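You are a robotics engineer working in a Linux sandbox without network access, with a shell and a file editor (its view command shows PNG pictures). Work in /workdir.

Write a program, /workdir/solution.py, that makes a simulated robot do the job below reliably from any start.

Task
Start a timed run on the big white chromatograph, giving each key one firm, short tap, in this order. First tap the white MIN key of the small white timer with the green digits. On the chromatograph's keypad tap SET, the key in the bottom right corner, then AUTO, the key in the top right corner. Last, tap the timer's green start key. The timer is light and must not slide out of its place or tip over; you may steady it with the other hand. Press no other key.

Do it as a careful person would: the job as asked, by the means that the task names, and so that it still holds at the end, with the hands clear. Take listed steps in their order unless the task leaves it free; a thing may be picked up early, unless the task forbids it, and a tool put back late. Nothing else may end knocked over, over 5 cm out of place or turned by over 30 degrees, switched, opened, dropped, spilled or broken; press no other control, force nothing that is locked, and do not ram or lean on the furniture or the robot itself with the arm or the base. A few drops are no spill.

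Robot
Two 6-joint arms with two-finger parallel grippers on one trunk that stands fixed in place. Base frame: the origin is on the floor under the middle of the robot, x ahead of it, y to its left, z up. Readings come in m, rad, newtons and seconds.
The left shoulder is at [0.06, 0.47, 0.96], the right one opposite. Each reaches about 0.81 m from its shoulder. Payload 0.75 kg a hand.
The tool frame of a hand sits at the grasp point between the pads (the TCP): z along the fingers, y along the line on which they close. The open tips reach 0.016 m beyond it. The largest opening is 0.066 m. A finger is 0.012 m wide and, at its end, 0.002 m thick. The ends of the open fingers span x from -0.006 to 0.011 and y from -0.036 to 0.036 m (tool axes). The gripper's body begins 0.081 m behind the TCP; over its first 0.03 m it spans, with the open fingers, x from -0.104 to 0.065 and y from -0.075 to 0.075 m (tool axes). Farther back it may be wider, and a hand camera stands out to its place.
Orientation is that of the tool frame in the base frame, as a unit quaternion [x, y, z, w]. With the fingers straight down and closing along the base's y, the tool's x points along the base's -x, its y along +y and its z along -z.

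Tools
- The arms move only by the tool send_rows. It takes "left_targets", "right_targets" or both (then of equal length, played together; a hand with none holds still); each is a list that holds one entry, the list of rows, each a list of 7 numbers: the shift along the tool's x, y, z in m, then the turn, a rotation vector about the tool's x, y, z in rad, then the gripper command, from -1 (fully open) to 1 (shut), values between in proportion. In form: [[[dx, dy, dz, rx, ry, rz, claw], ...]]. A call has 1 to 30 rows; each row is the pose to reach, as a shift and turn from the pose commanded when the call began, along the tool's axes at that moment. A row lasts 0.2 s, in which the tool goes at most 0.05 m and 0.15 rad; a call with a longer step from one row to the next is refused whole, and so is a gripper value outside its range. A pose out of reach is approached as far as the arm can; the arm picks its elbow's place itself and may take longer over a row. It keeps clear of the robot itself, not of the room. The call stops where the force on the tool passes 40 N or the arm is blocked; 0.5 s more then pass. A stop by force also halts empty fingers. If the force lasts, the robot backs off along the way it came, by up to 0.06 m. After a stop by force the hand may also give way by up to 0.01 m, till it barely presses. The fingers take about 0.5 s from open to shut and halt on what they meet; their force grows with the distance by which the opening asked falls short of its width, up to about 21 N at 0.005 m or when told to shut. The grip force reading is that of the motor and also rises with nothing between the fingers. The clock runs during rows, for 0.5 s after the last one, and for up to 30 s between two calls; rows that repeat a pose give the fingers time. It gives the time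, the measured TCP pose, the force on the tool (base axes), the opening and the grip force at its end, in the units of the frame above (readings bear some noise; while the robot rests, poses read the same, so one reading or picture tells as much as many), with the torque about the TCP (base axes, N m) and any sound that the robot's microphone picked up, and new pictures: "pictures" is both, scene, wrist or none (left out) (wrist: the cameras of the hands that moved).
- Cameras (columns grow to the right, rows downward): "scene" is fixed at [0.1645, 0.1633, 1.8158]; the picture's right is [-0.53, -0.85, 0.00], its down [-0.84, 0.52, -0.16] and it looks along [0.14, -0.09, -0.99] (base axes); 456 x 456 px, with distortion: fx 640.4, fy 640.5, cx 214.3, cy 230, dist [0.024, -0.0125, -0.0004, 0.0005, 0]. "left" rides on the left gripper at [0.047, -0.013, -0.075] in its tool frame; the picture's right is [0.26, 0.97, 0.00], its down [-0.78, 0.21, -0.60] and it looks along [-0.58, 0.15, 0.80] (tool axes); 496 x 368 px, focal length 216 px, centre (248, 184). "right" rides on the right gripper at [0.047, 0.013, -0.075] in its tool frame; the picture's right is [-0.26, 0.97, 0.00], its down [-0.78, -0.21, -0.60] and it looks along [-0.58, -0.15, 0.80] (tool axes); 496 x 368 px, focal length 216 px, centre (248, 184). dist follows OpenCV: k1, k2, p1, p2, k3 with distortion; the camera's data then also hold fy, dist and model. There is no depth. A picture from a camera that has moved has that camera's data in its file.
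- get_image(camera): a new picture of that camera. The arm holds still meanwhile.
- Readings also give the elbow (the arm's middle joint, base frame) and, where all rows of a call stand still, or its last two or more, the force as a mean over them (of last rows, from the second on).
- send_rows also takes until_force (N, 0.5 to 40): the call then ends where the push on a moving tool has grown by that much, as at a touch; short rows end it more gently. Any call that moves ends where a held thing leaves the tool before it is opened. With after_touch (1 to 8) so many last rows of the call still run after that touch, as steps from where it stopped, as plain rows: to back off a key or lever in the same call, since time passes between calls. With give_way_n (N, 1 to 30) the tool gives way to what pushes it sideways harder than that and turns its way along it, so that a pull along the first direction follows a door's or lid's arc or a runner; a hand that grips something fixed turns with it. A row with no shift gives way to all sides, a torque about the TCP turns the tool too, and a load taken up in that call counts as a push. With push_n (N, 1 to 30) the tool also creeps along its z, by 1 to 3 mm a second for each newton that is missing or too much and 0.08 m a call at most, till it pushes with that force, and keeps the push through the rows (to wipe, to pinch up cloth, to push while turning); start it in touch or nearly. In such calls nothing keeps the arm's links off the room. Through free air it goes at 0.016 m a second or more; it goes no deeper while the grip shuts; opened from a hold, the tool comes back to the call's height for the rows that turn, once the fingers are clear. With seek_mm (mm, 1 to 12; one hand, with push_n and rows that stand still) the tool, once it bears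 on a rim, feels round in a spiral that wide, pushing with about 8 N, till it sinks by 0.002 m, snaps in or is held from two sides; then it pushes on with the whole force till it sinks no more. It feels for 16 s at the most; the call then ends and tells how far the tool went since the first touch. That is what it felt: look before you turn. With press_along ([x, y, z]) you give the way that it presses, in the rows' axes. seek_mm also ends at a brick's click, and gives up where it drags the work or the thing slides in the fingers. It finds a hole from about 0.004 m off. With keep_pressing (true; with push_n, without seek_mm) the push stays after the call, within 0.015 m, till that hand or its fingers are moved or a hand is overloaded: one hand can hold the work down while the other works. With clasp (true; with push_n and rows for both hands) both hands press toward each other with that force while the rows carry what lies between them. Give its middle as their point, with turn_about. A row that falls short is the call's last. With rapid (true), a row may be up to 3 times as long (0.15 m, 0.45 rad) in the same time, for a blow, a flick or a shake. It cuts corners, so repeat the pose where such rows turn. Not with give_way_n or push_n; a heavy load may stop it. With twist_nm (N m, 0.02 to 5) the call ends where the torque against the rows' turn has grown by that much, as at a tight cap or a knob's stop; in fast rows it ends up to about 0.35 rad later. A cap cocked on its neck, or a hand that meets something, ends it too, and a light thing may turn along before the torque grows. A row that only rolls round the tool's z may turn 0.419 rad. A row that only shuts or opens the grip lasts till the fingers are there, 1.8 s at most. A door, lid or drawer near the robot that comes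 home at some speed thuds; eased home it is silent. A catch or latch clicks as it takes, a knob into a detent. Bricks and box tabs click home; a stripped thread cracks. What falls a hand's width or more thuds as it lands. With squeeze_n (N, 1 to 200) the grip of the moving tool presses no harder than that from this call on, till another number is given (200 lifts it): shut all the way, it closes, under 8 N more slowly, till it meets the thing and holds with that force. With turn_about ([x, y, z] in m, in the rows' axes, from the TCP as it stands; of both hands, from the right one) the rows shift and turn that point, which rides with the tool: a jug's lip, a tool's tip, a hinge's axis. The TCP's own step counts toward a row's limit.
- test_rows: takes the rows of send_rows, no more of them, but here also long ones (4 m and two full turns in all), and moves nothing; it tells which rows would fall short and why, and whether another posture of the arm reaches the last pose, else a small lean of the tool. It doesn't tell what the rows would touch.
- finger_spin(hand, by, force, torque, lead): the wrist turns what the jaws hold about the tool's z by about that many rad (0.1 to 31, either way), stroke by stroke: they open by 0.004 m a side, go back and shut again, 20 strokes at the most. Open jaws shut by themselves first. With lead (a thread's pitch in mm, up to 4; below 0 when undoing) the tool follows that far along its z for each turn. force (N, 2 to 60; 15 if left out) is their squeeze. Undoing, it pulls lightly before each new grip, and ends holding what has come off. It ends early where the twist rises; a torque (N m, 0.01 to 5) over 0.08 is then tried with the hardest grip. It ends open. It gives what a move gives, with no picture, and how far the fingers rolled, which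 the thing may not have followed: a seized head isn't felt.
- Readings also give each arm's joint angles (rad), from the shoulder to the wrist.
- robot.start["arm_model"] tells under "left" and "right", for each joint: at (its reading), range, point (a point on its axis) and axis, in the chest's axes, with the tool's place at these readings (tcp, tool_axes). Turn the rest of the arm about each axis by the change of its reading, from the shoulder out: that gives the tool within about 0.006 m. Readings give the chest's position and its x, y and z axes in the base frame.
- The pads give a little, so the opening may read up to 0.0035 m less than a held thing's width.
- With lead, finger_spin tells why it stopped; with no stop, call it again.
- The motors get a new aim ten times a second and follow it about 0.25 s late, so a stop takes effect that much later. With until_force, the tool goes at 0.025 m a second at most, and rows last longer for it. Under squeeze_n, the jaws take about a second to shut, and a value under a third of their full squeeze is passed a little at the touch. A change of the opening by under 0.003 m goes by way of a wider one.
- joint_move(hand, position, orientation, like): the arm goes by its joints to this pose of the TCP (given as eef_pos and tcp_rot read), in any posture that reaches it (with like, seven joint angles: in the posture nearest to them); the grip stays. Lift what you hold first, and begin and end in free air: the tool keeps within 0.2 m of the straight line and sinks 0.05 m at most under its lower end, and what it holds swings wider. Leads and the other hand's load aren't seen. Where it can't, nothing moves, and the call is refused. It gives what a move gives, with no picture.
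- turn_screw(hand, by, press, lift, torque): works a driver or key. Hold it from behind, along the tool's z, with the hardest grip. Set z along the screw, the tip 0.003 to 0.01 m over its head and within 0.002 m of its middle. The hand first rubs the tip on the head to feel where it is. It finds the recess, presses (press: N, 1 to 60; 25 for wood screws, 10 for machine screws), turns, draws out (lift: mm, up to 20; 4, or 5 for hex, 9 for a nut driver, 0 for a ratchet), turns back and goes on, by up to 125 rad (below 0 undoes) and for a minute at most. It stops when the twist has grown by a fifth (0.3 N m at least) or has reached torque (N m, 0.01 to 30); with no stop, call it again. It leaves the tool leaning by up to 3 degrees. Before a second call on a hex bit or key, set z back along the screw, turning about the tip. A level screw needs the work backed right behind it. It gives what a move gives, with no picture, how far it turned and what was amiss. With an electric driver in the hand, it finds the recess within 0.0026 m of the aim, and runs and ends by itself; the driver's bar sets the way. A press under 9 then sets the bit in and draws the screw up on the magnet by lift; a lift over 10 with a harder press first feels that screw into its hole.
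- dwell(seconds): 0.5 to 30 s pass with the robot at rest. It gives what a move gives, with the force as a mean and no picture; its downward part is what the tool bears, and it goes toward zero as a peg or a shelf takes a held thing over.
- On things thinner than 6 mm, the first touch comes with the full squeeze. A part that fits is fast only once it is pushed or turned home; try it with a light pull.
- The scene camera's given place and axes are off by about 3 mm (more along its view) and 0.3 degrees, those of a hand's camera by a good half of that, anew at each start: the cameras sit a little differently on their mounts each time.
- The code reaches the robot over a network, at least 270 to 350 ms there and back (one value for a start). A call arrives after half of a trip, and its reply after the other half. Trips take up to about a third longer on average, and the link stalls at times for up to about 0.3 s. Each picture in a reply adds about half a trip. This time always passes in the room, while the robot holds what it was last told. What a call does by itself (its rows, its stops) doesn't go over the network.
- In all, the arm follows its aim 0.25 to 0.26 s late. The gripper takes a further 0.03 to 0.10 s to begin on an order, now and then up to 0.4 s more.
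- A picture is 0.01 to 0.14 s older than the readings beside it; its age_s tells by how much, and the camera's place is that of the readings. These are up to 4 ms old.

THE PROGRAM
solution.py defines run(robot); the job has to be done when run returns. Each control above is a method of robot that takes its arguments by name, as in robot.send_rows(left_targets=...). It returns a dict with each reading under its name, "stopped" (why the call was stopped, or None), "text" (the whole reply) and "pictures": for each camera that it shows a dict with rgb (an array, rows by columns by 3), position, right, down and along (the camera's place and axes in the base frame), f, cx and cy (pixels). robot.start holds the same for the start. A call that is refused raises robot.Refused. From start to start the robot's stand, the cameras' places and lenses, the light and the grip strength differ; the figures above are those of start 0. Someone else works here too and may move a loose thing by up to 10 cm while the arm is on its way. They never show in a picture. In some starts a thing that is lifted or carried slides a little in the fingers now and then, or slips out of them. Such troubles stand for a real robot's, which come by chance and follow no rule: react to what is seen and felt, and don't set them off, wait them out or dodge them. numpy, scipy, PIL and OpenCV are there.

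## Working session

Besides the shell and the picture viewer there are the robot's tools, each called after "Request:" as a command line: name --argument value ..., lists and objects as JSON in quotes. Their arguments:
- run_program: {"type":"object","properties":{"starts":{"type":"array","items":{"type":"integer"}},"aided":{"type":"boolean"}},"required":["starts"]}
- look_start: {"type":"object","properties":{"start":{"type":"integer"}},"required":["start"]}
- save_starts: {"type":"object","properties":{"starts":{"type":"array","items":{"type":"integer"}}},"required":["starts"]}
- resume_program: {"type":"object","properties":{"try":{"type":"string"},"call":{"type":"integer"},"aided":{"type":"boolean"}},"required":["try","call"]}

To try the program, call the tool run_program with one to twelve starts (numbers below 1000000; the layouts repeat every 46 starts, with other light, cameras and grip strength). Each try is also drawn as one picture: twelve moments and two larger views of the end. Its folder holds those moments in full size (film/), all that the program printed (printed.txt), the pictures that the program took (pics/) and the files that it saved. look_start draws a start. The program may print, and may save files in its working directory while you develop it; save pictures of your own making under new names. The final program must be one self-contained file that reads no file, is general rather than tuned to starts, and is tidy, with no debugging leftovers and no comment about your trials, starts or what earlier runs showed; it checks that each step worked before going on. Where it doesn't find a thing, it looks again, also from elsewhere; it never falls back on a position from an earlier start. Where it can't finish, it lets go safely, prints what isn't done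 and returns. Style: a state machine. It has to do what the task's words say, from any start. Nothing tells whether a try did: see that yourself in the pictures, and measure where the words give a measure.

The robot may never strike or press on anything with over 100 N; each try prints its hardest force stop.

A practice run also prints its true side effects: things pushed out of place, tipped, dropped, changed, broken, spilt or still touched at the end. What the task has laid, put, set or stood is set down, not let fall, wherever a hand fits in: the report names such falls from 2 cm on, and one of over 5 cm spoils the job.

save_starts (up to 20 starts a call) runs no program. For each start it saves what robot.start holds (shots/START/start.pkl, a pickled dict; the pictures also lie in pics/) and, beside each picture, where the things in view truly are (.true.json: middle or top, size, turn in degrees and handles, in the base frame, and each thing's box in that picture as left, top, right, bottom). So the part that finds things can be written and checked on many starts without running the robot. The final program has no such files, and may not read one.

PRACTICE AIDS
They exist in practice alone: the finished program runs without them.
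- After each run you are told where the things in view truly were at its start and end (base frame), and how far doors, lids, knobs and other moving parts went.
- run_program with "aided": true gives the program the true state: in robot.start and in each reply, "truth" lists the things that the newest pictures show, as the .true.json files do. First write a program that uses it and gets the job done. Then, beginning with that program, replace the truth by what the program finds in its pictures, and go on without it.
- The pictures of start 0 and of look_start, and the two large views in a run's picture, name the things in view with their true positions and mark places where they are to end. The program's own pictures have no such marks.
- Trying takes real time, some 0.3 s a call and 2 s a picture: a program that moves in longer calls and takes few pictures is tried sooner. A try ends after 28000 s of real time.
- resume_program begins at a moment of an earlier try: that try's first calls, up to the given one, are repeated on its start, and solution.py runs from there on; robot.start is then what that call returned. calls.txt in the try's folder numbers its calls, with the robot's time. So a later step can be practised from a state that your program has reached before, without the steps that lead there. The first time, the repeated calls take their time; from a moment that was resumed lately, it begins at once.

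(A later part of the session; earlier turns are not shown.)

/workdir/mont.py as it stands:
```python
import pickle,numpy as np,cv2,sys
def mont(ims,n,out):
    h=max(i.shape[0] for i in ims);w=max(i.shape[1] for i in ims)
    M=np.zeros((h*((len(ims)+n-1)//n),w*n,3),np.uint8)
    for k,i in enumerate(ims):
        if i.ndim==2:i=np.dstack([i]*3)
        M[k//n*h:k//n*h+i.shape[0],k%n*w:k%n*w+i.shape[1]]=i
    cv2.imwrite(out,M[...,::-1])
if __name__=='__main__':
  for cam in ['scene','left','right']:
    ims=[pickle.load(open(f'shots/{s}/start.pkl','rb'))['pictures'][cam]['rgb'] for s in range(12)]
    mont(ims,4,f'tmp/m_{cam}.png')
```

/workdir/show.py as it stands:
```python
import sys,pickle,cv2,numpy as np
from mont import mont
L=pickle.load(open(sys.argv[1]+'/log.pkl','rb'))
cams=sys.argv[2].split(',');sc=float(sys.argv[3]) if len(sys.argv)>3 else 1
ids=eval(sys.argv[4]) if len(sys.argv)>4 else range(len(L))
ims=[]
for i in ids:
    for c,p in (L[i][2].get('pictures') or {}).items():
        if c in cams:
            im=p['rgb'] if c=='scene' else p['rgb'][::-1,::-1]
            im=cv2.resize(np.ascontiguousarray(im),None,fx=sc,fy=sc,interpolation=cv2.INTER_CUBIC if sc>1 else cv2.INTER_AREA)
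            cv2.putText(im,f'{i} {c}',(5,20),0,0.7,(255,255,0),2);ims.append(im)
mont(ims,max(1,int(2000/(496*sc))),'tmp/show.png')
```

Request:
run_program --starts '[1]' --aided true

```text
start 1: the program ran to its end; ended at 69 s after 46 calls; force stops 1, the hardest at 40 N; side effects: none; picture: runs/004_start1/film.png
truly, at the start (base frame, m): timer min key middle [0.551, -0.05, 0.738], slid to -0.0 (shut 0.0, open 0.002); set key on the white chromatograph middle [0.482, 0.138, 0.837], slid to -0.0 (shut 0.0, open 0.002); auto key on the white chromatograph middle [0.482, 0.138, 1.017], slid to -0.0 (shut 0.0, open 0.002); timer start key middle [0.551, -0.08, 0.738], slid to -0.0 (shut 0.0, open 0.002); stop key on the white chromatograph middle [0.482, 0.184, 1.017], slid to -0.0 (shut 0.0, open 0.002); start key on the white chromatograph middle [0.482, 0.23, 1.017], slid to -0.0 (shut 0.0, open 0.002); cool key on the white chromatograph middle [0.482, 0.184, 0.981], slid to -0.0 (shut 0.0, open 0.002); heat key on the white chromatograph middle [0.482, 0.23, 0.981], slid to -0.0 (shut 0.0, open 0.002); ignite key on the white chromatograph middle [0.482, 0.138, 0.981], slid to -0.0 (shut 0.0, open 0.002); eight key on the white chromatograph middle [0.482, 0.184, 0.945], slid to -0.0 (shut 0.0, open 0.002); seven key on the white chromatograph middle [0.482, 0.23, 0.945], slid to -0.0 (shut 0.0, open 0.002); nine key on the white chromatograph middle [0.482, 0.138, 0.945], slid to -0.0 (shut 0.0, open 0.002); five key on the white chromatograph middle [0.482, 0.184, 0.909], slid to -0.0 (shut 0.0, open 0.002); four key on the white chromatograph middle [0.482, 0.23, 0.909], slid to -0.0 (shut 0.0, open 0.002); six key on the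 white chromatograph middle [0.482, 0.138, 0.909], slid to -0.0 (shut 0.0, open 0.002); sampler carousel middle [0.59, 0.185, 1.214], turned to 0.0 degrees (shut 0.0, open 360.0)
truly, at the end (base frame, m): timer min key middle [0.553, -0.049, 0.738], slid to -0.0 (shut 0.0, open 0.002); set key on the white chromatograph middle [0.482, 0.138, 0.837], slid to -0.0 (shut 0.0, open 0.002); auto key on the white chromatograph middle [0.482, 0.138, 1.017], slid to -0.0 (shut 0.0, open 0.002); timer start key middle [0.552, -0.079, 0.738], slid to -0.0 (shut 0.0, open 0.002); stop key on the white chromatograph middle [0.482, 0.184, 1.017], slid to -0.0 (shut 0.0, open 0.002); start key on the white chromatograph middle [0.482, 0.23, 1.017], slid to -0.0 (shut 0.0, open 0.002); ignite key on the white chromatograph middle [0.482, 0.138, 0.981], slid to -0.0 (shut 0.0, open 0.002); cool key on the white chromatograph middle [0.482, 0.184, 0.981], slid to -0.0 (shut 0.0, open 0.002); heat key on the white chromatograph middle [0.482, 0.23, 0.981], slid to -0.0 (shut 0.0, open 0.002); nine key on the white chromatograph middle [0.482, 0.138, 0.945], slid to -0.0 (shut 0.0, open 0.002); eight key on the white chromatograph middle [0.482, 0.184, 0.945], slid to -0.0 (shut 0.0, open 0.002); seven key on the white chromatograph middle [0.482, 0.23, 0.945], slid to -0.0 (shut 0.0, open 0.002); six key on the white chromatograph middle [0.482, 0.138, 0.909], slid to -0.0 (shut 0.0, open 0.002); five key on the white chromatograph middle [0.482, 0.184, 0.909], slid to -0.0 (shut 0.0, open 0.002); four key on the white chromatograph middle [0.482, 0.23, 0.909], slid to -0.0 (shut 0.0, open 0.002); three key on the white chromatograph middle [0.482, 0.138, 0.873], slid to -0.0 (shut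 0.0, open 0.002)
truly, parts that move: timer min key slides from 0 (shut) to 2 (open) mm: -0 at the start, -0 to 2 on the way, -0 at the end; set key on the white chromatograph slides from 0 (shut) to 2 (open) mm: -0 at the start, -0 to 1.2 on the way, -0 at the end; auto key on the white chromatograph slides from 0 (shut) to 2 (open) mm: -0 at the start, -0 to -0 on the way, -0 at the end; timer start key slides from 0 (shut) to 2 (open) mm: -0 at the start, -0 to -0 on the way, -0 at the end; stop key on the white chromatograph slides from 0 (shut) to 2 (open) mm: -0 at the start, -0 to -0 on the way, -0 at the end; start key on the white chromatograph slides from 0 (shut) to 2 (open) mm: -0 at the start, -0 to -0 on the way, -0 at the end; cool key on the white chromatograph slides from 0 (shut) to 2 (open) mm: -0 at the start, -0 to -0 on the way, -0 at the end; heat key on the white chromatograph slides from 0 (shut) to 2 (open) mm: -0 at the start, -0 to -0 on the way, -0 at the end
 15.0, 10.4] [0.483, 0.138, 0.837] 0.001 [1.0, 0.0, 0.0] []
28 43.8 [0.4724, 0.1442, 0.8492] [-28.1, 17.6, 11.4] [0.483, 0.138, 0.837] 0.0012 [1.0, 0.0, 0.0] ['heard: click']
29 left t 45.6 err [ 10.5699   2.2014 -12.3472] [0.9845 0.4179 0.3842] F [8.8, -9.6, -10.4] q [0.92, 0.321, 0.0, 2.285, -2.239, 0.667, 2.651] None
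['heard: click, click']
30 left t 48.2 err [-3.321  2.561 -3.363] [ 0.3996  0.0419 -0.3334] F [1.4, -2.0, -9.6] q [0.902, -0.061, 0.0, 2.049, -1.302, 0.499, 1.541] None
31 left t 49.8 err [-2.709   3.0404 15.6159] [-1.1862 -0.9152  0.4547] F [-10.0, 9.5, -1.0] q [0.852, 0.035, 0.0, 1.953, -1.356, 0.457, 1.59] None
32 51.0 [0.456, 0.15, 1.0477] [-10.3, 9.1, -1.9] [0.482, 0.138, 1.017] -0.0 [1.0, 0.0, 0.0] []
33 52.2 [0.4577, 0.15, 1.0478] [-11.0, 9.6, -2.2] [0.482, 0.138, 1.017] -0.0 [1.0, 0.0, 0.0] []
34 53.4 [0.46, 0.1493, 1.0477] [-10.8, 9.5, -2.4] [0.482, 0.138, 1.017] -0.0 [1.0, 0.0, 0.0] []
35 54.7 [0.4618, 0.1491, 1.0486] [-10.7, 9.0, -0.9] [0.482, 0.138, 1.017] -0.0 [1.0, 0.0, 0.0] []
36 55.9 [0.4638, 0.1495, 1.0481] [-11.1, 8.5, -0.5] [0.482, 0.138, 1.017] -0.0 [1.0, 0.0, 0.0] []
37 57.1 [0.4659, 0.1507, 1.048] [-10.3, 9.4, -1.6] [0.482, 0.138, 1.017] -0.0 [1.0, 0.0, 0.0] []
38 58.3 [0.468, 0.1506, 1.0483] [-10.9, 9.0, -1.7] [0.482, 0.138, 1.017] -0.0 [1.0, 0.0, 0.0] []
39 59.5 [0.4692, 0.1502, 1.0479] [-14.5, 11.5, 0.3] [0.482, 0.138, 1.017] -0.0 [1.0, 0.0, 0.0] []
40 60.7 [0.4695, 0.15, 1.0478] [-20.9, 14.8, 0.8] [0.482, 0.138, 1.017] -0.0 [1.0, 0.0, 0.0] []
41 62.0 [0.4697, 0.1498, 1.0478] [-26.7, 19.9, -0.4] [0.482, 0.138, 1.017] -0.0 [1.0, 0.0, 0.0] []
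42 63.4 [0.4689, 0.1475, 1.0477] [-1.1, 0.6, -0.8] [0.482, 0.138, 1.017] -0.0 [1.0, 0.0, 0.0] ['stops so far: 1, the hardest at 40 N', 'stopped in row 1 (left hand): the force on the tool passed its limit at 40 N (the readings are from after the stop); the commanded pose is now the measured one']
43 64.6 [0.4689, 0.1477, 1.0476] [-6.1, 4.4, -2.0] [0.482, 0.138, 1.017] -0.0 [1.0, 0.0, 0.0] ['stops so far: 1, the hardest at 40 N']
44 65.9 [0.4691, 0.1477, 1.0476] [-11.5, 4.3, -2.8] [0.482, 0.138, 1.017] -0.0 [1.0, 0.0, 0.0] ['stops so far: 1, the hardest at 40 N']
45 67.1 [0.4692, 0.1476, 1.0476] [-18.0, 10.2, -2.5] [0.482, 0.138, 1.017] -0.0 [1.0, 0.0, 0.0] ['stops so far: 1, the hardest at 40 N']
46 left t 68.9 err [ 8.9699 -0.9986 -5.5472] [0.3305 0.3334 0.5588] F [11.1, -12.0, -1.4] q [0.93, -0.11, 0.0, 2.061, -1.236, 0.546, 1.491] None
['stops so far: 1, the hardest at 40 N']
```

```bash
cd /workdir; head -34 runs/004_start1/printed.txt; python3 show.py runs/004_start1 right,left,scene 1 [3,8,12,13,14,15,16,17,18,19,20,21,24,28,29,30,39,46]
```

```text
1 right t 2.5 err [-2.1  1.1  9.2] [ 0.7359 -0.3018  0.1705] F [1.3, 3.5, 7.0] q [0.929, 0.389, 0.0, 1.506, -0.417, 0.852, 0.88] None
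2 right t 5.3 err [ 0.2778 -2.0354 -6.1615] [-0.3893  0.6147 -0.0881] F [-13.8, -16.2, 3.7] q [0.81, 0.888, 0.0, 1.185, -0.431, 0.67, 0.836] None
3 right t 6.7 err [-0.5111  0.4823  0.7192] [-0.1595 -0.055  -0.1772] F [-11.1, -10.5, 4.8] q [0.801, 0.97, 0.0, 1.096, -0.436, 0.665, 0.833] None
4 8.0 [0.5366, -0.0543, 0.7621] [-17.1, -17.2, 5.6] [0.551, -0.05, 0.738] -0.0 [0.8, 0.0, -0.6] []
5 9.2 [0.5383, -0.0542, 0.7605] [-17.2, -16.8, 6.8] [0.551, -0.05, 0.738] -0.0 [0.8, 0.0, -0.6] []
6 10.4 [0.5387, -0.0542, 0.759] [-17.0, -17.2, 6.5] [0.551, -0.05, 0.738] -0.0 [0.8, 0.0, -0.6] []
7 11.6 [0.5395, -0.0547, 0.758] [-13.4, -12.6, 6.5] [0.551, -0.05, 0.738] -0.0 [0.8, 0.0, -0.6] []
8 12.9 [0.541, -0.0536, 0.7563] [-18.9, -18.1, 6.2] [0.552, -0.05, 0.737] 0.0013 [0.8, 0.0, -0.6] ['heard: click']
9 14.1 [0.5419, -0.0532, 0.7557] [-19.0, -18.0, 7.5] [0.553, -0.05, 0.736] 0.002 [0.8, 0.0, -0.6] []
10 15.4 [0.5428, -0.0529, 0.7553] [-19.7, -18.2, 9.4] [0.554, -0.049, 0.736] 0.002 [0.8, -0.01, -0.6] []
11 16.6 [0.5436, -0.0526, 0.7553] [-20.1, -18.5, 10.8] [0.554, -0.049, 0.736] 0.002 [0.8, -0.02, -0.6] []
12 right t 18.5 err [  1.2778  -4.4354 -28.9615] [-1.4714  1.2018 -0.3584] F [18.6, 18.6, -9.5] q [0.808, 0.881, 0.0, 1.168, -0.414, 0.714, 0.808] None
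['heard: click, click, click']
13 right t 21.1 err [-0.2 -2.4  6.1] [ 0.2169 -0.3702 -0.0861] F [12.5, 12.7, -2.6] q [0.817, 0.227, 0.0, 1.765, -0.408, 0.73, 0.805] None
14 left t 22.9 err [ 2.7 -3.1 -6.2] [ 0.8027  0.9164 -0.1116] F [11.8, -13.2, 9.2] q [0.892, 0.024, 0.0, 1.351, 0.0, 1.798, 0.888] None
15 left t 26.0 err [-1.2  0.6 12.9] [-1.606  -1.2601  0.3737] F [-0.9, -3.9, 4.9] q [0.958, -0.298, 0.0, 2.377, -1.517, 0.534, 1.824] None
16 left t 28.6 err [-4.821  1.761 -3.963] [ 0.5079  0.5417 -0.5919] F [-7.4, 7.9, 7.3] q [0.904, 0.361, 0.0, 2.243, -2.285, 0.649, 2.677] None
17 left t 30.3 err [0.491  1.7404 0.2159] [-0.078  -0.1731  0.6262] F [-9.4, 8.7, 5.6] q [0.85, 0.478, 0.0, 2.105, -2.325, 0.635, 2.688] None
18 31.5 [0.4604, 0.1482, 0.8513] [-9.8, 9.0, 7.3] [0.482, 0.138, 0.837] -0.0 [1.0, 0.0, 0.0] []
19 32.7 [0.4618, 0.1477, 0.8515] [-10.4, 7.6, 6.0] [0.482, 0.138, 0.837] -0.0 [1.0, 0.0, 0.0] []
20 33.9 [0.4639, 0.1481, 0.8512] [-9.0, 9.2, 6.0] [0.482, 0.138, 0.837] -0.0 [1.0, 0.0, 0.0] []
21 35.1 [0.4665, 0.1482, 0.8508] [-10.1, 8.7, 6.9] [0.482, 0.138, 0.837] -0.0 [1.0, 0.0, 0.0] []
22 36.3 [0.4695, 0.1485, 0.8509] [-9.3, 9.0, 6.6] [0.482, 0.138, 0.837] -0.0 [1.0, 0.0, 0.0] []
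23 37.5 [0.4712, 0.1481, 0.8514] [-9.5, 9.5, 5.7] [0.482, 0.138, 0.837] -0.0 [1.0, 0.0, 0.0] []
24 38.8 [0.4718, 0.1479, 0.8512] [-13.5, 8.8, 6.4] [0.483, 0.138, 0.837] 0.0003 [1.0, 0.0, 0.0] []
25 40.0 [0.4719, 0.1468, 0.8505] [-19.0, 13.1, 9.9] [0.483, 0.138, 0.837] 0.0006 [1.0, 0.0, 0.0] []
26 41.3 [0.4722, 0.1462, 0.8501] [-21.2, 14.6, 9.4] [0.483, 0.138, 0.837] 0.0007 [1.0, 0.0, 0.0] []
27 42.5 [0.4723, 0.1454, 0.8496] [-24.3, 15.0, 10.4] [0.483, 0.138, 0.837] 0.001 [1.0, 0.0, 0.0] []
28 43.8 [0.4724, 0.1442, 0.8492] [-28.1, 17.6, 11.4] [0.483, 0.138, 0.837] 0.0012 [1.0, 0.0, 0.0] ['heard: click']
29 left t 45.6 err [ 10.5699   2.2014 -12.3472] [0.9845 0.4179 0.3842] F [8.8, -9.6, -10.4] q [0.92, 0.321, 0.0, 2.285, -2.239, 0.667, 2.651] None
['heard: click, click']
30 left t 48.2 err [-3.321  2.561 -3.363] [ 0.3996  0.0419 -0.3334] F [1.4, -2.0, -9.6] q [0.902, -0.061, 0.0, 2.049, -1.302, 0.499, 1.541] None
31 left t 49.8 err [-2.709   3.0404 15.6159] [-1.1862 -0.9152  0.4547] F [-10.0, 9.5, -1.0] q [0.852, 0.035, 0.0, 1.953, -1.356, 0.457, 1.59] None
32 51.0 [0.456, 0.15, 1.0477] [-10.3, 9.1, -1.9] [0.482, 0.138, 1.017] -0.0 [1.0, 0.0, 0.0] []
```

View /workdir/tmp/show.png

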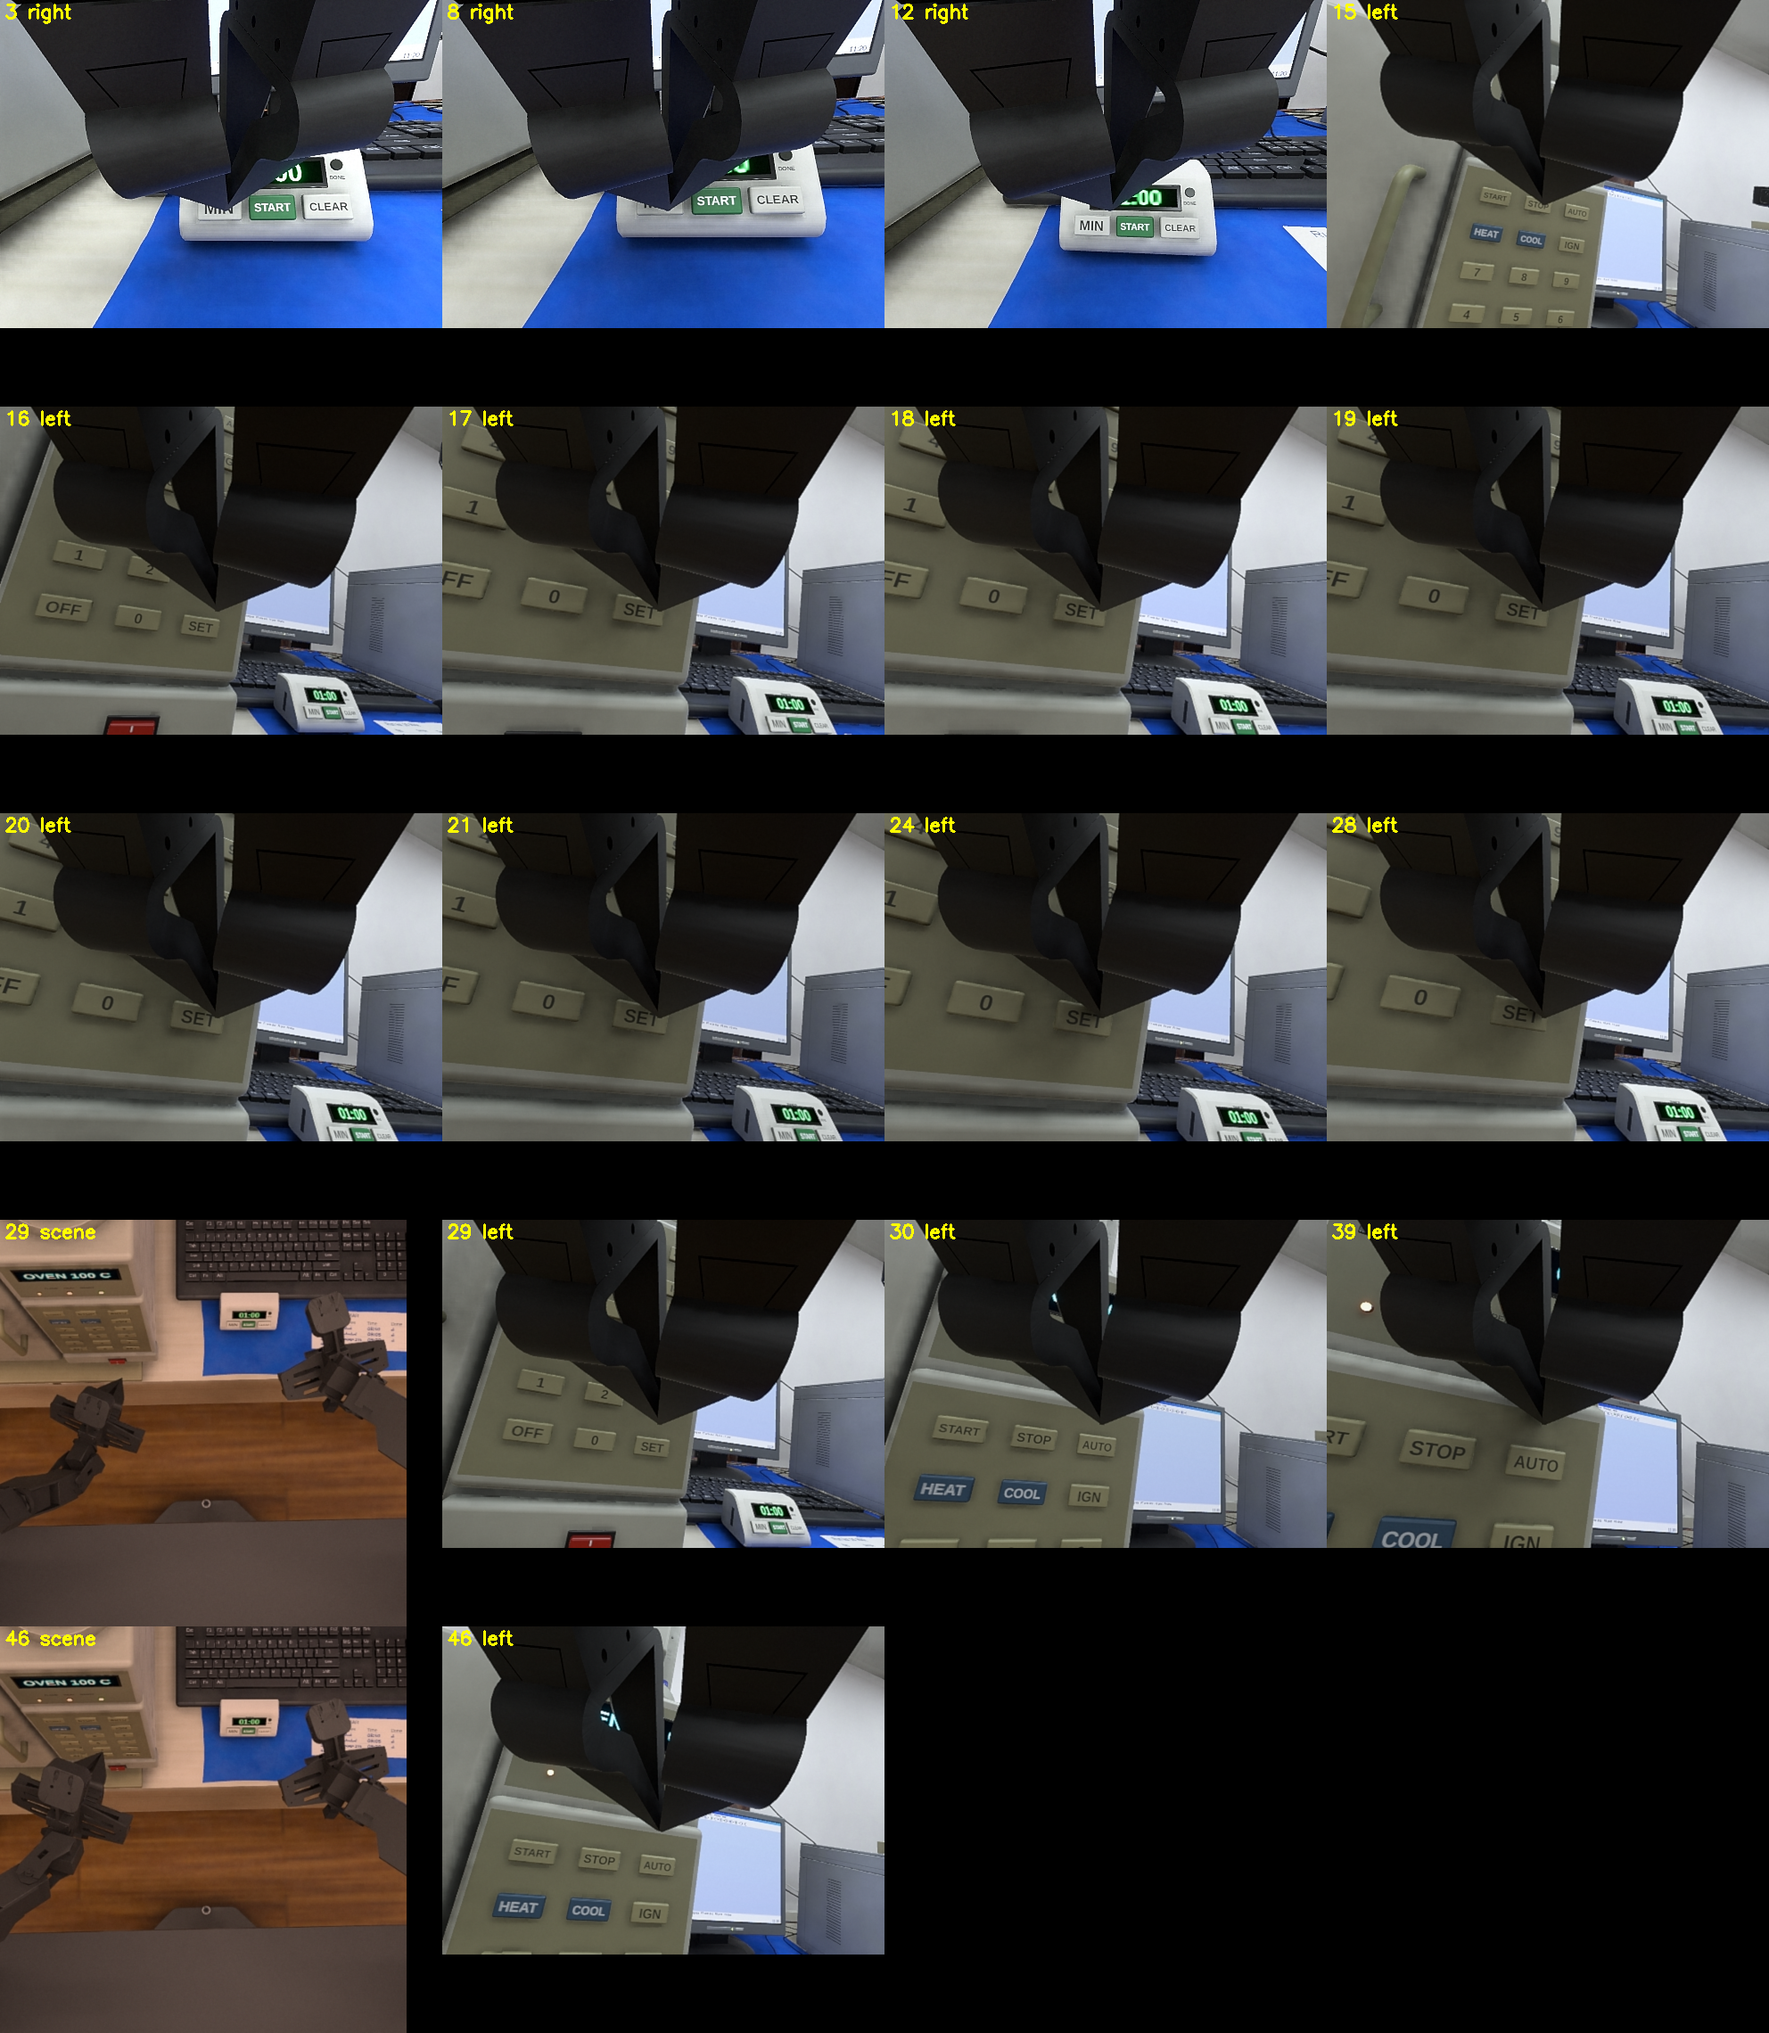

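```bash
cd /workdir; cat > kin.py <<'E'
import numpy as np,pickle,sys
from scipy.spatial.transform import Rotation as Rot
np.set_printoptions(precision=1,suppress=True,linewidth=220)
IDX=[0,1,3,4,5,6]
class Kin:
    def __init__(s,st,h):
        m=st['arm_model'][h];c=np.array(st['chest position']);A=np.array(st['chest axes']).T
        s.at=np.array(m['at'])[IDX];s.pt=np.array(m['point'])[IDX]@A.T+c;s.ax=np.array(m['axis'])[IDX]@A.T
        s.ax/=np.linalg.norm(s.ax,axis=1)[:,None]
        s.tcp=A@m['tcp']+c;s.R=Rot.from_matrix(A@np.array(m['tool_axes']).T).as_matrix()
    def fk(s,q):
        R=np.eye(3);t=np.zeros(3);P=[];A=[]
        for p,a,d in zip(s.pt,s.ax,q-s.at):
            P.append(R@p+t);A.append(R@a)
            r=Rot.from_rotvec(a*d).as_matrix()
            t=t+R@(p-r@p);R=R@r
        p=R@s.tcp+t;P=np.array(P);A=np.array(A)
        return p,R@s.R,np.r_[np.cross(A,p-P).T,A.T]
    def ik(s,p,R,q):
        q=q.copy()
        for i in range(30):
            a,B,J=s.fk(q);e=np.r_[p-a,Rot.from_matrix(R@B.T).as_rotvec()]
            if np.abs(e).max()<1e-6:break
            d=np.linalg.solve(J.T@J+1e-6*np.eye(6),J.T@e);q+=d*min(1,0.3/np.abs(d).max())
        return q
def pose(o,h): return np.array(o[h+'_eef_pos']),Rot.from_quat(o[h+'_tcp_rot']).as_matrix()
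if __name__=='__main__':
  L=pickle.load(open(sys.argv[1]+'/log.pkl','rb'))
  for h in ['right','left']:
    K=Kin(L[0][2],h);p,R=pose(L[0][2],h);q0=K.at
    for i,(n,k,o) in enumerate(L):
        if h+'_targets' not in k: continue
        r=np.array(k[h+'_targets'][0][-1]);p=p+R@r[:3];R=R@Rot.from_rotvec(r[3:6]).as_matrix()
        q=np.array(o[h+'_joint angles'])[IDX]
        if o['stopped']: p,R=pose(o,h)
        a,B,J=K.fk(q)
        qc=K.ik(p,R,q)
        tau=-J.T@np.r_[o[h+'_contact_force'],o[h+'_wrist_torque']]
        print(i,h[0],'fkerr',(a-pose(o,h)[0])*1000,'dq',((q-q0)*1000).round().astype(int),'lag',(qc-q)*1000,'tau',(tau*100).round().astype(int))
        q0=q
E
python3 kin.py runs/003_start0; python3 kin.py runs/004_start1; python3 -c "
import pickle
L=pickle.load(open('runs/004_start1/log.pkl','rb'))
print(L[12][2]['text']);print(L[12][2].keys(), repr(L[12][2].get('heard')));print(L[42][2]['stopped']);print([L[i][2]['left_opening'] for i in range(38,47)])"
```

```text
1 r fkerr [-0.1  0.   0.1] dq [    3  -107   868  -463 -1110   -46] lag [-3.  13.1  9.6 -3.8 -9.7  3.7] tau [-17 335 301  40  69  -4]
2 r fkerr [ 0.4 -0.   0.3] dq [-142  267   -9  -57 -264   -3] lag [-3.1 11.8 -7.3 -5.8 -6.8  1.9] tau [  95  -45 -475  -51 -322   -6]
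3 r fkerr [-0.   0.7  0.5] dq [   6  192 -270   35   55  -35] lag [ 0.3  8.4 -1.  -7.4 -6.8 -1.9] tau [ 136  -63 -517  -34 -353    1]
4 r fkerr [ 0.4 -0.3  0.4] dq [ -4  56 -45  -2  -9 -14] lag [-3.1  9.8 -7.2 -4.2 -5.5 -1.8] tau [ 139 -112 -538  -40 -401   -3]
5 r fkerr [ 0.1  0.  -0.4] dq [  49 -661  626    0   66   37] lag [  3.  -21.4   4.3  -0.2   2.9  -2.2] tau [-125  -77  441   39  328    4]
6 l fkerr [-0.1 -0.1 -0.2] dq [  87 -132  143    2    0   92] lag [  3.9 -16.3   3.1  -1.7   2.6  -0.7] tau [ 30  -7 371  26 253   1]
7 l fkerr [-0.   0.  -0.4] dq [  476  -150  1117 -1744 -1257  1574] lag [ 2.4 10.   7.4 -5.9 -0.1 11.6] tau [ 61 200 233  43 -70  -5]
8 l fkerr [-0.   0.6 -0.5] dq [ -91  138 -398  416  -66 -545] lag [ -6.3   9.9 -11.4  14.3 -11.  -12.1] tau [  25  -21 -315  -61  -90    5]
9 l fkerr [-0.1 -0.2 -0. ] dq [-62  99 -65 -70 -65  58] lag [ -4.4   8.9  -8.5  10.5 -10.9  -7.6] tau [  37   49 -280  -57 -104   -5]
10 l fkerr [-0.3  0.1  0.4] dq [ 49 -68  26 106  51 -91] lag [ -0.2 -20.9  10.2  -3.5  -5.8   2.9] tau [-134 -181  255   50  156    5]
11 l fkerr [ 0.   0.4 -0. ] dq [    3   461   248 -1077   235  1264] lag [2.6 6.  6.  2.8 1.1 0.6] tau [-64 317 275  50 -94  -9]
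12 l fkerr [-0.2 -0.3 -0.3] dq [-52 113 -73 -61  -2  21] lag [ 1.8  7.  -7.2  5.9 -8.1  3. ] tau [  13  193 -149  -43  -73   -8]
1 r fkerr [-0.2  0.2 -0.1] dq [ -128    20   656  -417 -1083  -174] lag [-4.  18.1 -0.1 -5.2 -4.   3.1] tau [-65 347 320  20  84  -5]
2 r fkerr [0.4 0.3 0.6] dq [-119  499 -321  -14 -182  -44] lag [ -0.8   7.1   3.3 -14.8  -6.9   9.7] tau [ 181 -124 -529  -35 -338  -10]
3 r fkerr [ 0.3 -0.3  0.1] dq [ -9  82 -89  -5  -5  -3] lag [ -2.8   8.1   1.7 -10.  -10.2   2. ] tau [  47  -25 -344  -20 -264    3]
4 r fkerr [ 0.3 -0.4 -0.3] dq [-2  6 -2  0 -2  0] lag [-2.1  8.1 -2.3 -9.3 -8.8  0.3] tau [ 119 -155 -601  -29 -420    5]
5 r fkerr [-0.3 -0.1 -0.4] dq [-1  7 -8  1  0 -4] lag [-2.4  7.2 -0.4 -9.6 -9.3  2.6] tau [  97  -71 -544  -25 -400    4]
6 r fkerr [0.1 0.9 0.2] dq [ 0  5 -6  0 -2 -2] lag [-3.8  8.3 -0.6 -8.9 -7.7  2.8] tau [ 126  -95 -559  -29 -406    0]
7 r fkerr [-0.1  0.3  0. ] dq [-2  2  0  0 -1  2] lag [-3.1 12.5 -6.8 -8.1 -7.1 -1. ] tau [  62    7 -388  -21 -312    1]
8 r fkerr [ 0.2  0.1 -0.5] dq [ -2  10 -12   4  -2  -5] lag [ -2.4   8.7  -1.2 -11.3  -5.5   2.2] tau [  79 -125 -595  -39 -398    2]
9 r fkerr [-0.3  0.1 -0.1] dq [ 0  2 -3  0  0  0] lag [ -3.7  12.9  -4.6 -10.4  -5.8   0.4] tau [  75  -59 -565  -37 -405    2]
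10 r fkerr [ 0.5 -0.3  0.5] dq [-2  3 -6  0  0 -5] lag [-3.  16.2 -5.1 -9.6 -6.1  3.5] tau [  57   48 -517  -29 -402    5]
11 r fkerr [ 0.1  0.1 -0.4] dq [ 0  4 -5  2  0  0] lag [ -4.3  18.4  -6.6 -10.7  -6.3   1.6] tau [  63  114 -493  -25 -415    2]
12 r fkerr [-0.4  0.1 -0. ] dq [  16 -128  114   15   56  -11] lag [  2.  -40.9  16.1  -6.8  -3.5   1.5] tau [-119 -110  527   39  442    9]
13 r fkerr [-0.  -0.1 -0.4] dq [   9 -654  597    6   16   -3] lag [  6.  -22.5  -0.2  -3.1   2.5  -2. ] tau [-89 -66 463  42 328   7]
14 l fkerr [ 0.2  0.3 -0.1] dq [ 31 -10  34   0  -2  29] lag [  1.8 -23.5   6.3   0.3  -3.7   3. ] tau [ 24  17 483   8 316   8]
15 l fkerr [ 0.1  0.1 -0.2] dq [   66  -322  1026 -1517 -1264   936] lag [-1.5  8.2  6.  -0.1 -2.4 -1.4] tau [-105  164  260   42   23  -11]
16 l fkerr [ 0.1  0.3 -0.3] dq [ -54  659 -134 -768  115  853] lag [-4.6 13.1 -7.6 -3.6  5.7  3.3] tau [  47  214 -184  -50  -37   -6]
17 l fkerr [-0.  -0.4 -0.3] dq [ -54  117 -138  -40  -14   11] lag [ -6.5  11.1  -8.6 -12.6  -4.2   3.6] tau [  66  165 -246  -68  -68   -8]
18 l fkerr [ 0.2 -0.2  0.2] dq [-5  4 -9 -2 -3  2] lag [ -5.7   9.5  -5.  -13.3  -4.9   0.6] tau [  67  251 -204  -63  -94  -10]
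19 l fkerr [-0.  -0.3 -0.6] dq [-2  3 -5 -1 -4  0] lag [ -7.9   9.   -5.5 -15.   -4.6  -0.4] tau [  -7  193 -222  -54  -58  -12]
20 l fkerr [ 0.5  0.1 -0.2] dq [-7  2 -5 -6 -5  0] lag [ -5.1   9.5  -6.  -11.6  -3.3  -1.5] tau [ 104  196 -225  -69  -88   -9]
21 l fkerr [0.3 0.2 0.2] dq [-5  3 -6 -3 -3 -2] lag [ -4.2   9.   -5.6 -11.2  -4.   -0.6] tau [  52  234 -213  -62  -82  -11]
22 l fkerr [-0.4 -0.1 -0.5] dq [-5  4 -7 -3 -6 -2] lag [ -3.3   7.6  -4.1 -10.8  -1.7   0.3] tau [  93  223 -210  -67  -89  -12]
23 l fkerr [-0.1  0.4 -0.9] dq [-4  2 -5 -2 -3 -2] lag [ -3.3   8.1  -4.8 -11.3  -2.4   1.2] tau [ 103  173 -255  -69  -75   -7]
24 l fkerr [ 0.3  0.2 -0.3] dq [-2  1 -3 -4 -2  0] lag [-5.3  9.7 -7.4 -9.7 -4.1  0.1] tau [ -49  184 -310  -59  -38  -10]
25 l fkerr [ 0.4  0.1 -0.1] dq [ 0  2 -4 -1 -5  0] lag [ -9.3  10.2  -9.1 -11.1  -2.9  -1. ] tau [ -54  288 -436  -77  -54   -7]
26 l fkerr [ 0.1 -0.   0.3] dq [ 0  0 -2  0 -4  0] lag [-13.3  12.8 -12.8 -13.5  -2.6  -2.2] tau [ -70  235 -539  -85  -31   -1]
27 l fkerr [ 0.1  0.  -0.3] dq [-1  2 -3 -2 -7 -1] lag [-16.2  13.4 -15.5 -13.8   0.6  -2.4] tau [-153  263 -587  -83  -15   -6]
28 l fkerr [ 0.   0.1 -0.7] dq [ 0  2 -3 -2 -5 -4] lag [-20.2  13.9 -18.3 -14.1   1.8   0.4] tau [-178  258 -717  -92    5    3]
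29 l fkerr [0.5 0.1 0.3] dq [ 101 -182  232  112   79  -28] lag [  4.7 -28.7  12.8   1.7   8.4  -1.7] tau [ -91 -377  125   52  158    3]
30 l fkerr [0.5 0.2 0.6] dq [  -18  -382  -236   937  -168 -1110] lag [  7.1 -22.8  -8.3   4.7  13.9  -1.5] tau [ -60 -459 -345  -66   57    5]
31 l fkerr [ 0.2 -0.2 -0.5] dq [-50  96 -96 -54 -42  49] lag [ 0.7  8.4 -9.9 -0.6  0.5 -1.7] tau [  90   59 -343  -64 -146   -5]
32 l fkerr [-0.1 -0.4 -0.5] dq [-2  2 -5  2 -1  0] lag [ -1.7  10.4 -10.   -0.5  -2.1  -6. ] tau [  60   21 -371  -57 -137    5]
33 l fkerr [ 0.1 -0.1 -0. ] dq [-4  3 -5  1 -2 -3] lag [ -1.9  11.4 -10.1   0.7  -3.7  -7.4] tau [  58   11 -404  -64 -140    5]
34 l fkerr [0.3 0.5 0.3] dq [-5  5 -7  4 -4 -6] lag [-1.2 10.5 -8.3 -0.9 -3.2 -5.9] tau [  64   -4 -411  -60 -144    9]
35 l fkerr [ 0.3  0.4 -0.3] dq [ -3   4  -7   9  -1 -12] lag [-2.4 10.6 -6.5 -7.5 -5.7  1.6] tau [  50   70 -334  -51 -136    4]
36 l fkerr [-0.2 -0.3  0.3] dq [-4  3 -4  1 -6 -2] lag [-2.6 11.7 -7.8 -6.  -3.2 -1.1] tau [  19   86 -318  -53 -124    2]
37 l fkerr [ 0.2 -0.2 -0.7] dq [-7  4 -2  0 -5 -3] lag [  0.3  11.8 -11.1  -3.3  -1.6  -2.8] tau [  83   35 -364  -54 -146    4]
38 l fkerr [0.5 0.2 0.2] dq [-5  3 -7  4 -3 -7] lag [ 1.2 12.9 -9.4 -4.5 -2.1 -0.7] tau [  50   29 -372  -54 -137    6]
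39 l fkerr [ 0.3 -0.1 -0.3] dq [-2  4 -3  2 -4 -4] lag [ -0.9  13.1 -11.8  -3.7  -1.4  -1.6] tau [  43  169 -374  -64 -161   -3]
40 l fkerr [ 0.1 -0.1  0.5] dq [ 0  0 -2  3  0  0] lag [ -5.   17.2 -15.2  -3.7  -4.7  -6.7] tau [ -37  255 -493  -78 -175    6]
41 l fkerr [ 0.3  0.  -0.3] dq [ -1   2  -3  14   0 -10] lag [ -8.   19.4 -17.7 -14.5  -8.   -1.9] tau [ -13  255 -710 -114 -239    6]
42 l fkerr [-0.2 -0.3  0.4] dq [ 5  1 -4  9  0 -9] lag [-1.2  0.2  0.3  1.8 -1.3 -1.9] tau [-39 -23 -51  -7  25   4]
43 l fkerr [-0.3 -0.5  0.4] dq [ 0  0  0  1  0 -3] lag [-5.3  4.3 -5.   3.9 -4.6 -4.1] tau [ -30  -37 -239  -33  -36    8]
44 l fkerr [ 0.2 -0.3  1. ] dq [-2  0 -2  4 -2 -6] lag [-7.4  8.5 -8.4  3.1 -5.9 -3.4] tau [-171  -56 -358  -57  -43   10]
45 l fkerr [0.5 0.4 0.6] dq [-2  0  0  5 -1 -3] lag [ -9.5  12.7 -13.8   1.5  -8.2  -5.7] tau [-135   37 -526  -91 -115    2]
46 l fkerr [ 0.1  0.  -0.2] dq [ 110 -176  159   61  118  -31] lag [  4.7 -18.8   6.    3.2  -0.5  -8.9] tau [-112 -210  289   59  193    5]
time: 18.5
left_eef_pos: [0.2952, 0.1967, 1.1233]
left_tcp_rot: [0.001, 1.0, 0.005, -0.002]
left_contact_force: [1.0, -1.0, 1.6]
left_wrist_torque: [-0.03, 0.04, 0.0]
left_opening: 0.0659
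left_grasp_force: 0.1
left_joint angles: [0.862, 0.035, 0.0, 1.318, -0.003, 1.801, 0.859]
left_elbow: [0.1051, 0.4168, 1.2582]
right_eef_pos: [0.5233, -0.0622, 0.791]
right_tcp_rot: [-0.126, 0.961, 0.022, 0.245]
right_contact_force: [18.6, 18.6, -9.5]
right_wrist_torque: [0.18, -0.24, 0.17]
right_opening: 0.0
right_grasp_force: 23.3
right_joint angles: [0.808, 0.881, 0.0, 1.168, -0.414, 0.714, 0.808]
right_elbow: [0.2461, -0.2751, 1.1049]
right joints allow a turn about the tool's z of: [2.269, -3.84]
chest position: [0.0001, 0.0, 0.9598]
chest axes: [[1.0, 0.0, 0.0], [0.0, 1.0, 0.0], [0.0, 0.0, 1.0]]
heard: click, click, click
dict_keys(['stopped', 'text', 'time', 'left_eef_pos', 'left_tcp_rot', 'left_contact_force', 'left_wrist_torque', 'left_opening', 'left_grasp_force', 'left_joint angles', 'left_elbow', 'right_eef_pos', 'right_tcp_rot', 'right_contact_force', 'right_wrist_torque', 'right_opening', 'right_grasp_force', 'right_joint angles', 'right_elbow', "right joints allow a turn about the tool's z of", 'chest position', 'chest axes', 'heard', 'truth', 'pictures']) 'click, click, click'
stopped in row 1 (left hand): the force on the tool passed its limit at 40 N (the readings are from after the stop); the commanded pose is now the measured one
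[0.0, 0.0, 0.0, 0.0, 0.0, 0.0, 0.0, 0.0, 0.0]
```

```bash
cd /workdir; cat > g1.py <<'E'
import pickle,numpy as np,cv2
from mont import mont
from scipy.spatial.transform import Rotation as Rot
np.set_printoptions(precision=4,suppress=True,linewidth=200)
L=pickle.load(open('runs/003_start0/log.pkl','rb'))
K=np.array([[216.4,0,247.5],[0,216.4,183.5],[0,0,1]])
def unrot(p,off,s): # from montage coordinates
    p=(np.array(p,float)-off)/s
    return np.c_[495.5-p[:,0],367.5-p[:,1]]
def rect(im,obj,px,ext,sc):
    obj=np.c_[np.array(obj,float),np.zeros(len(obj))]
    ok,r,t=cv2.solvePnP(obj,px,K,None,flags=cv2.SOLVEPNP_SQPNP)
    R=cv2.Rodrigues(r)[0]
    H=K@np.c_[R[:,:2],t]@np.array([[1/sc,0,ext[0]],[0,1/sc,ext[1]],[0,0,1]])
    print(t.ravel())
    o=cv2.warpPerspective(im,H,(int((ext[2]-ext[0])*sc),int((ext[3]-ext[1])*sc)),flags=cv2.INTER_CUBIC|cv2.WARP_INVERSE_MAP)
    return o
s=2*1820/1984
a=rect(L[8][2]['pictures']['left']['rgb'],[(-46,0),(0,0),(46,0),(-46,36),(0,36),(46,36),(-46,72),(0,72)],unrot([(1086,415),(1232,436),(1359,456),(1054,532),(1208,546),(1341,556),(1020,660),(1183,664)],(910,0),s),(-80,-30,80,90),6)
b=rect(L[11][2]['pictures']['left']['rgb'],[(-46,0),(0,0),(-46,36),(0,36),(46,36)],unrot([(1071,1010),(1220,1043),(1033,1125),(1191,1150),(1325,1171)],(910,675),s),(-80,-30,80,90),6)
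im=L[3][2]['pictures']['right']['rgb'][::-1,::-1]
c=cv2.resize(np.ascontiguousarray(im[150:294,205:397]),None,fx=5,fy=5,interpolation=cv2.INTER_CUBIC)
im=L[0][2]['pictures']['left']['rgb']
d=cv2.resize(np.ascontiguousarray((255*(im[90:234,155:347]/255)**0.5).astype(np.uint8)),None,fx=5,fy=5,interpolation=cv2.INTER_CUBIC)
mont([a,b,c,d],2,'tmp/a.png')
print(L[8][2]['truth'][:3] if isinstance(L[8][2]['truth'],list) else L[8][2]['truth'].keys())
E
python3 g1.py
```

```text
[ 46.2826 -34.5387 138.2984]
[ 49.7239 -10.5353 136.2392]
[{'name': 'timer min key', 'centre': [0.501, 0.0, 0.738], 'handles': [[0.499, 0.0, 0.739]], 'moves': 'slides', 'axis': [0.8, 0.0, -0.6], 'now': -0.0, 'shut_open': [0.0, 0.002]}, {'name': 'set key on the white chromatograph', 'centre': [0.432, 0.188, 0.837], 'handles': [[0.431, 0.188, 0.837]], 'moves': 'slides', 'axis': [1.0, 0.0, 0.0], 'now': -0.0, 'shut_open': [0.0, 0.002]}, {'name': 'auto key on the white chromatograph', 'centre': [0.432, 0.188, 1.017], 'handles': [[0.431, 0.188, 1.017]], 'moves': 'slides', 'axis': [1.0, 0.0, 0.0], 'now': -0.0, 'shut_open': [0.0, 0.002]}]
```

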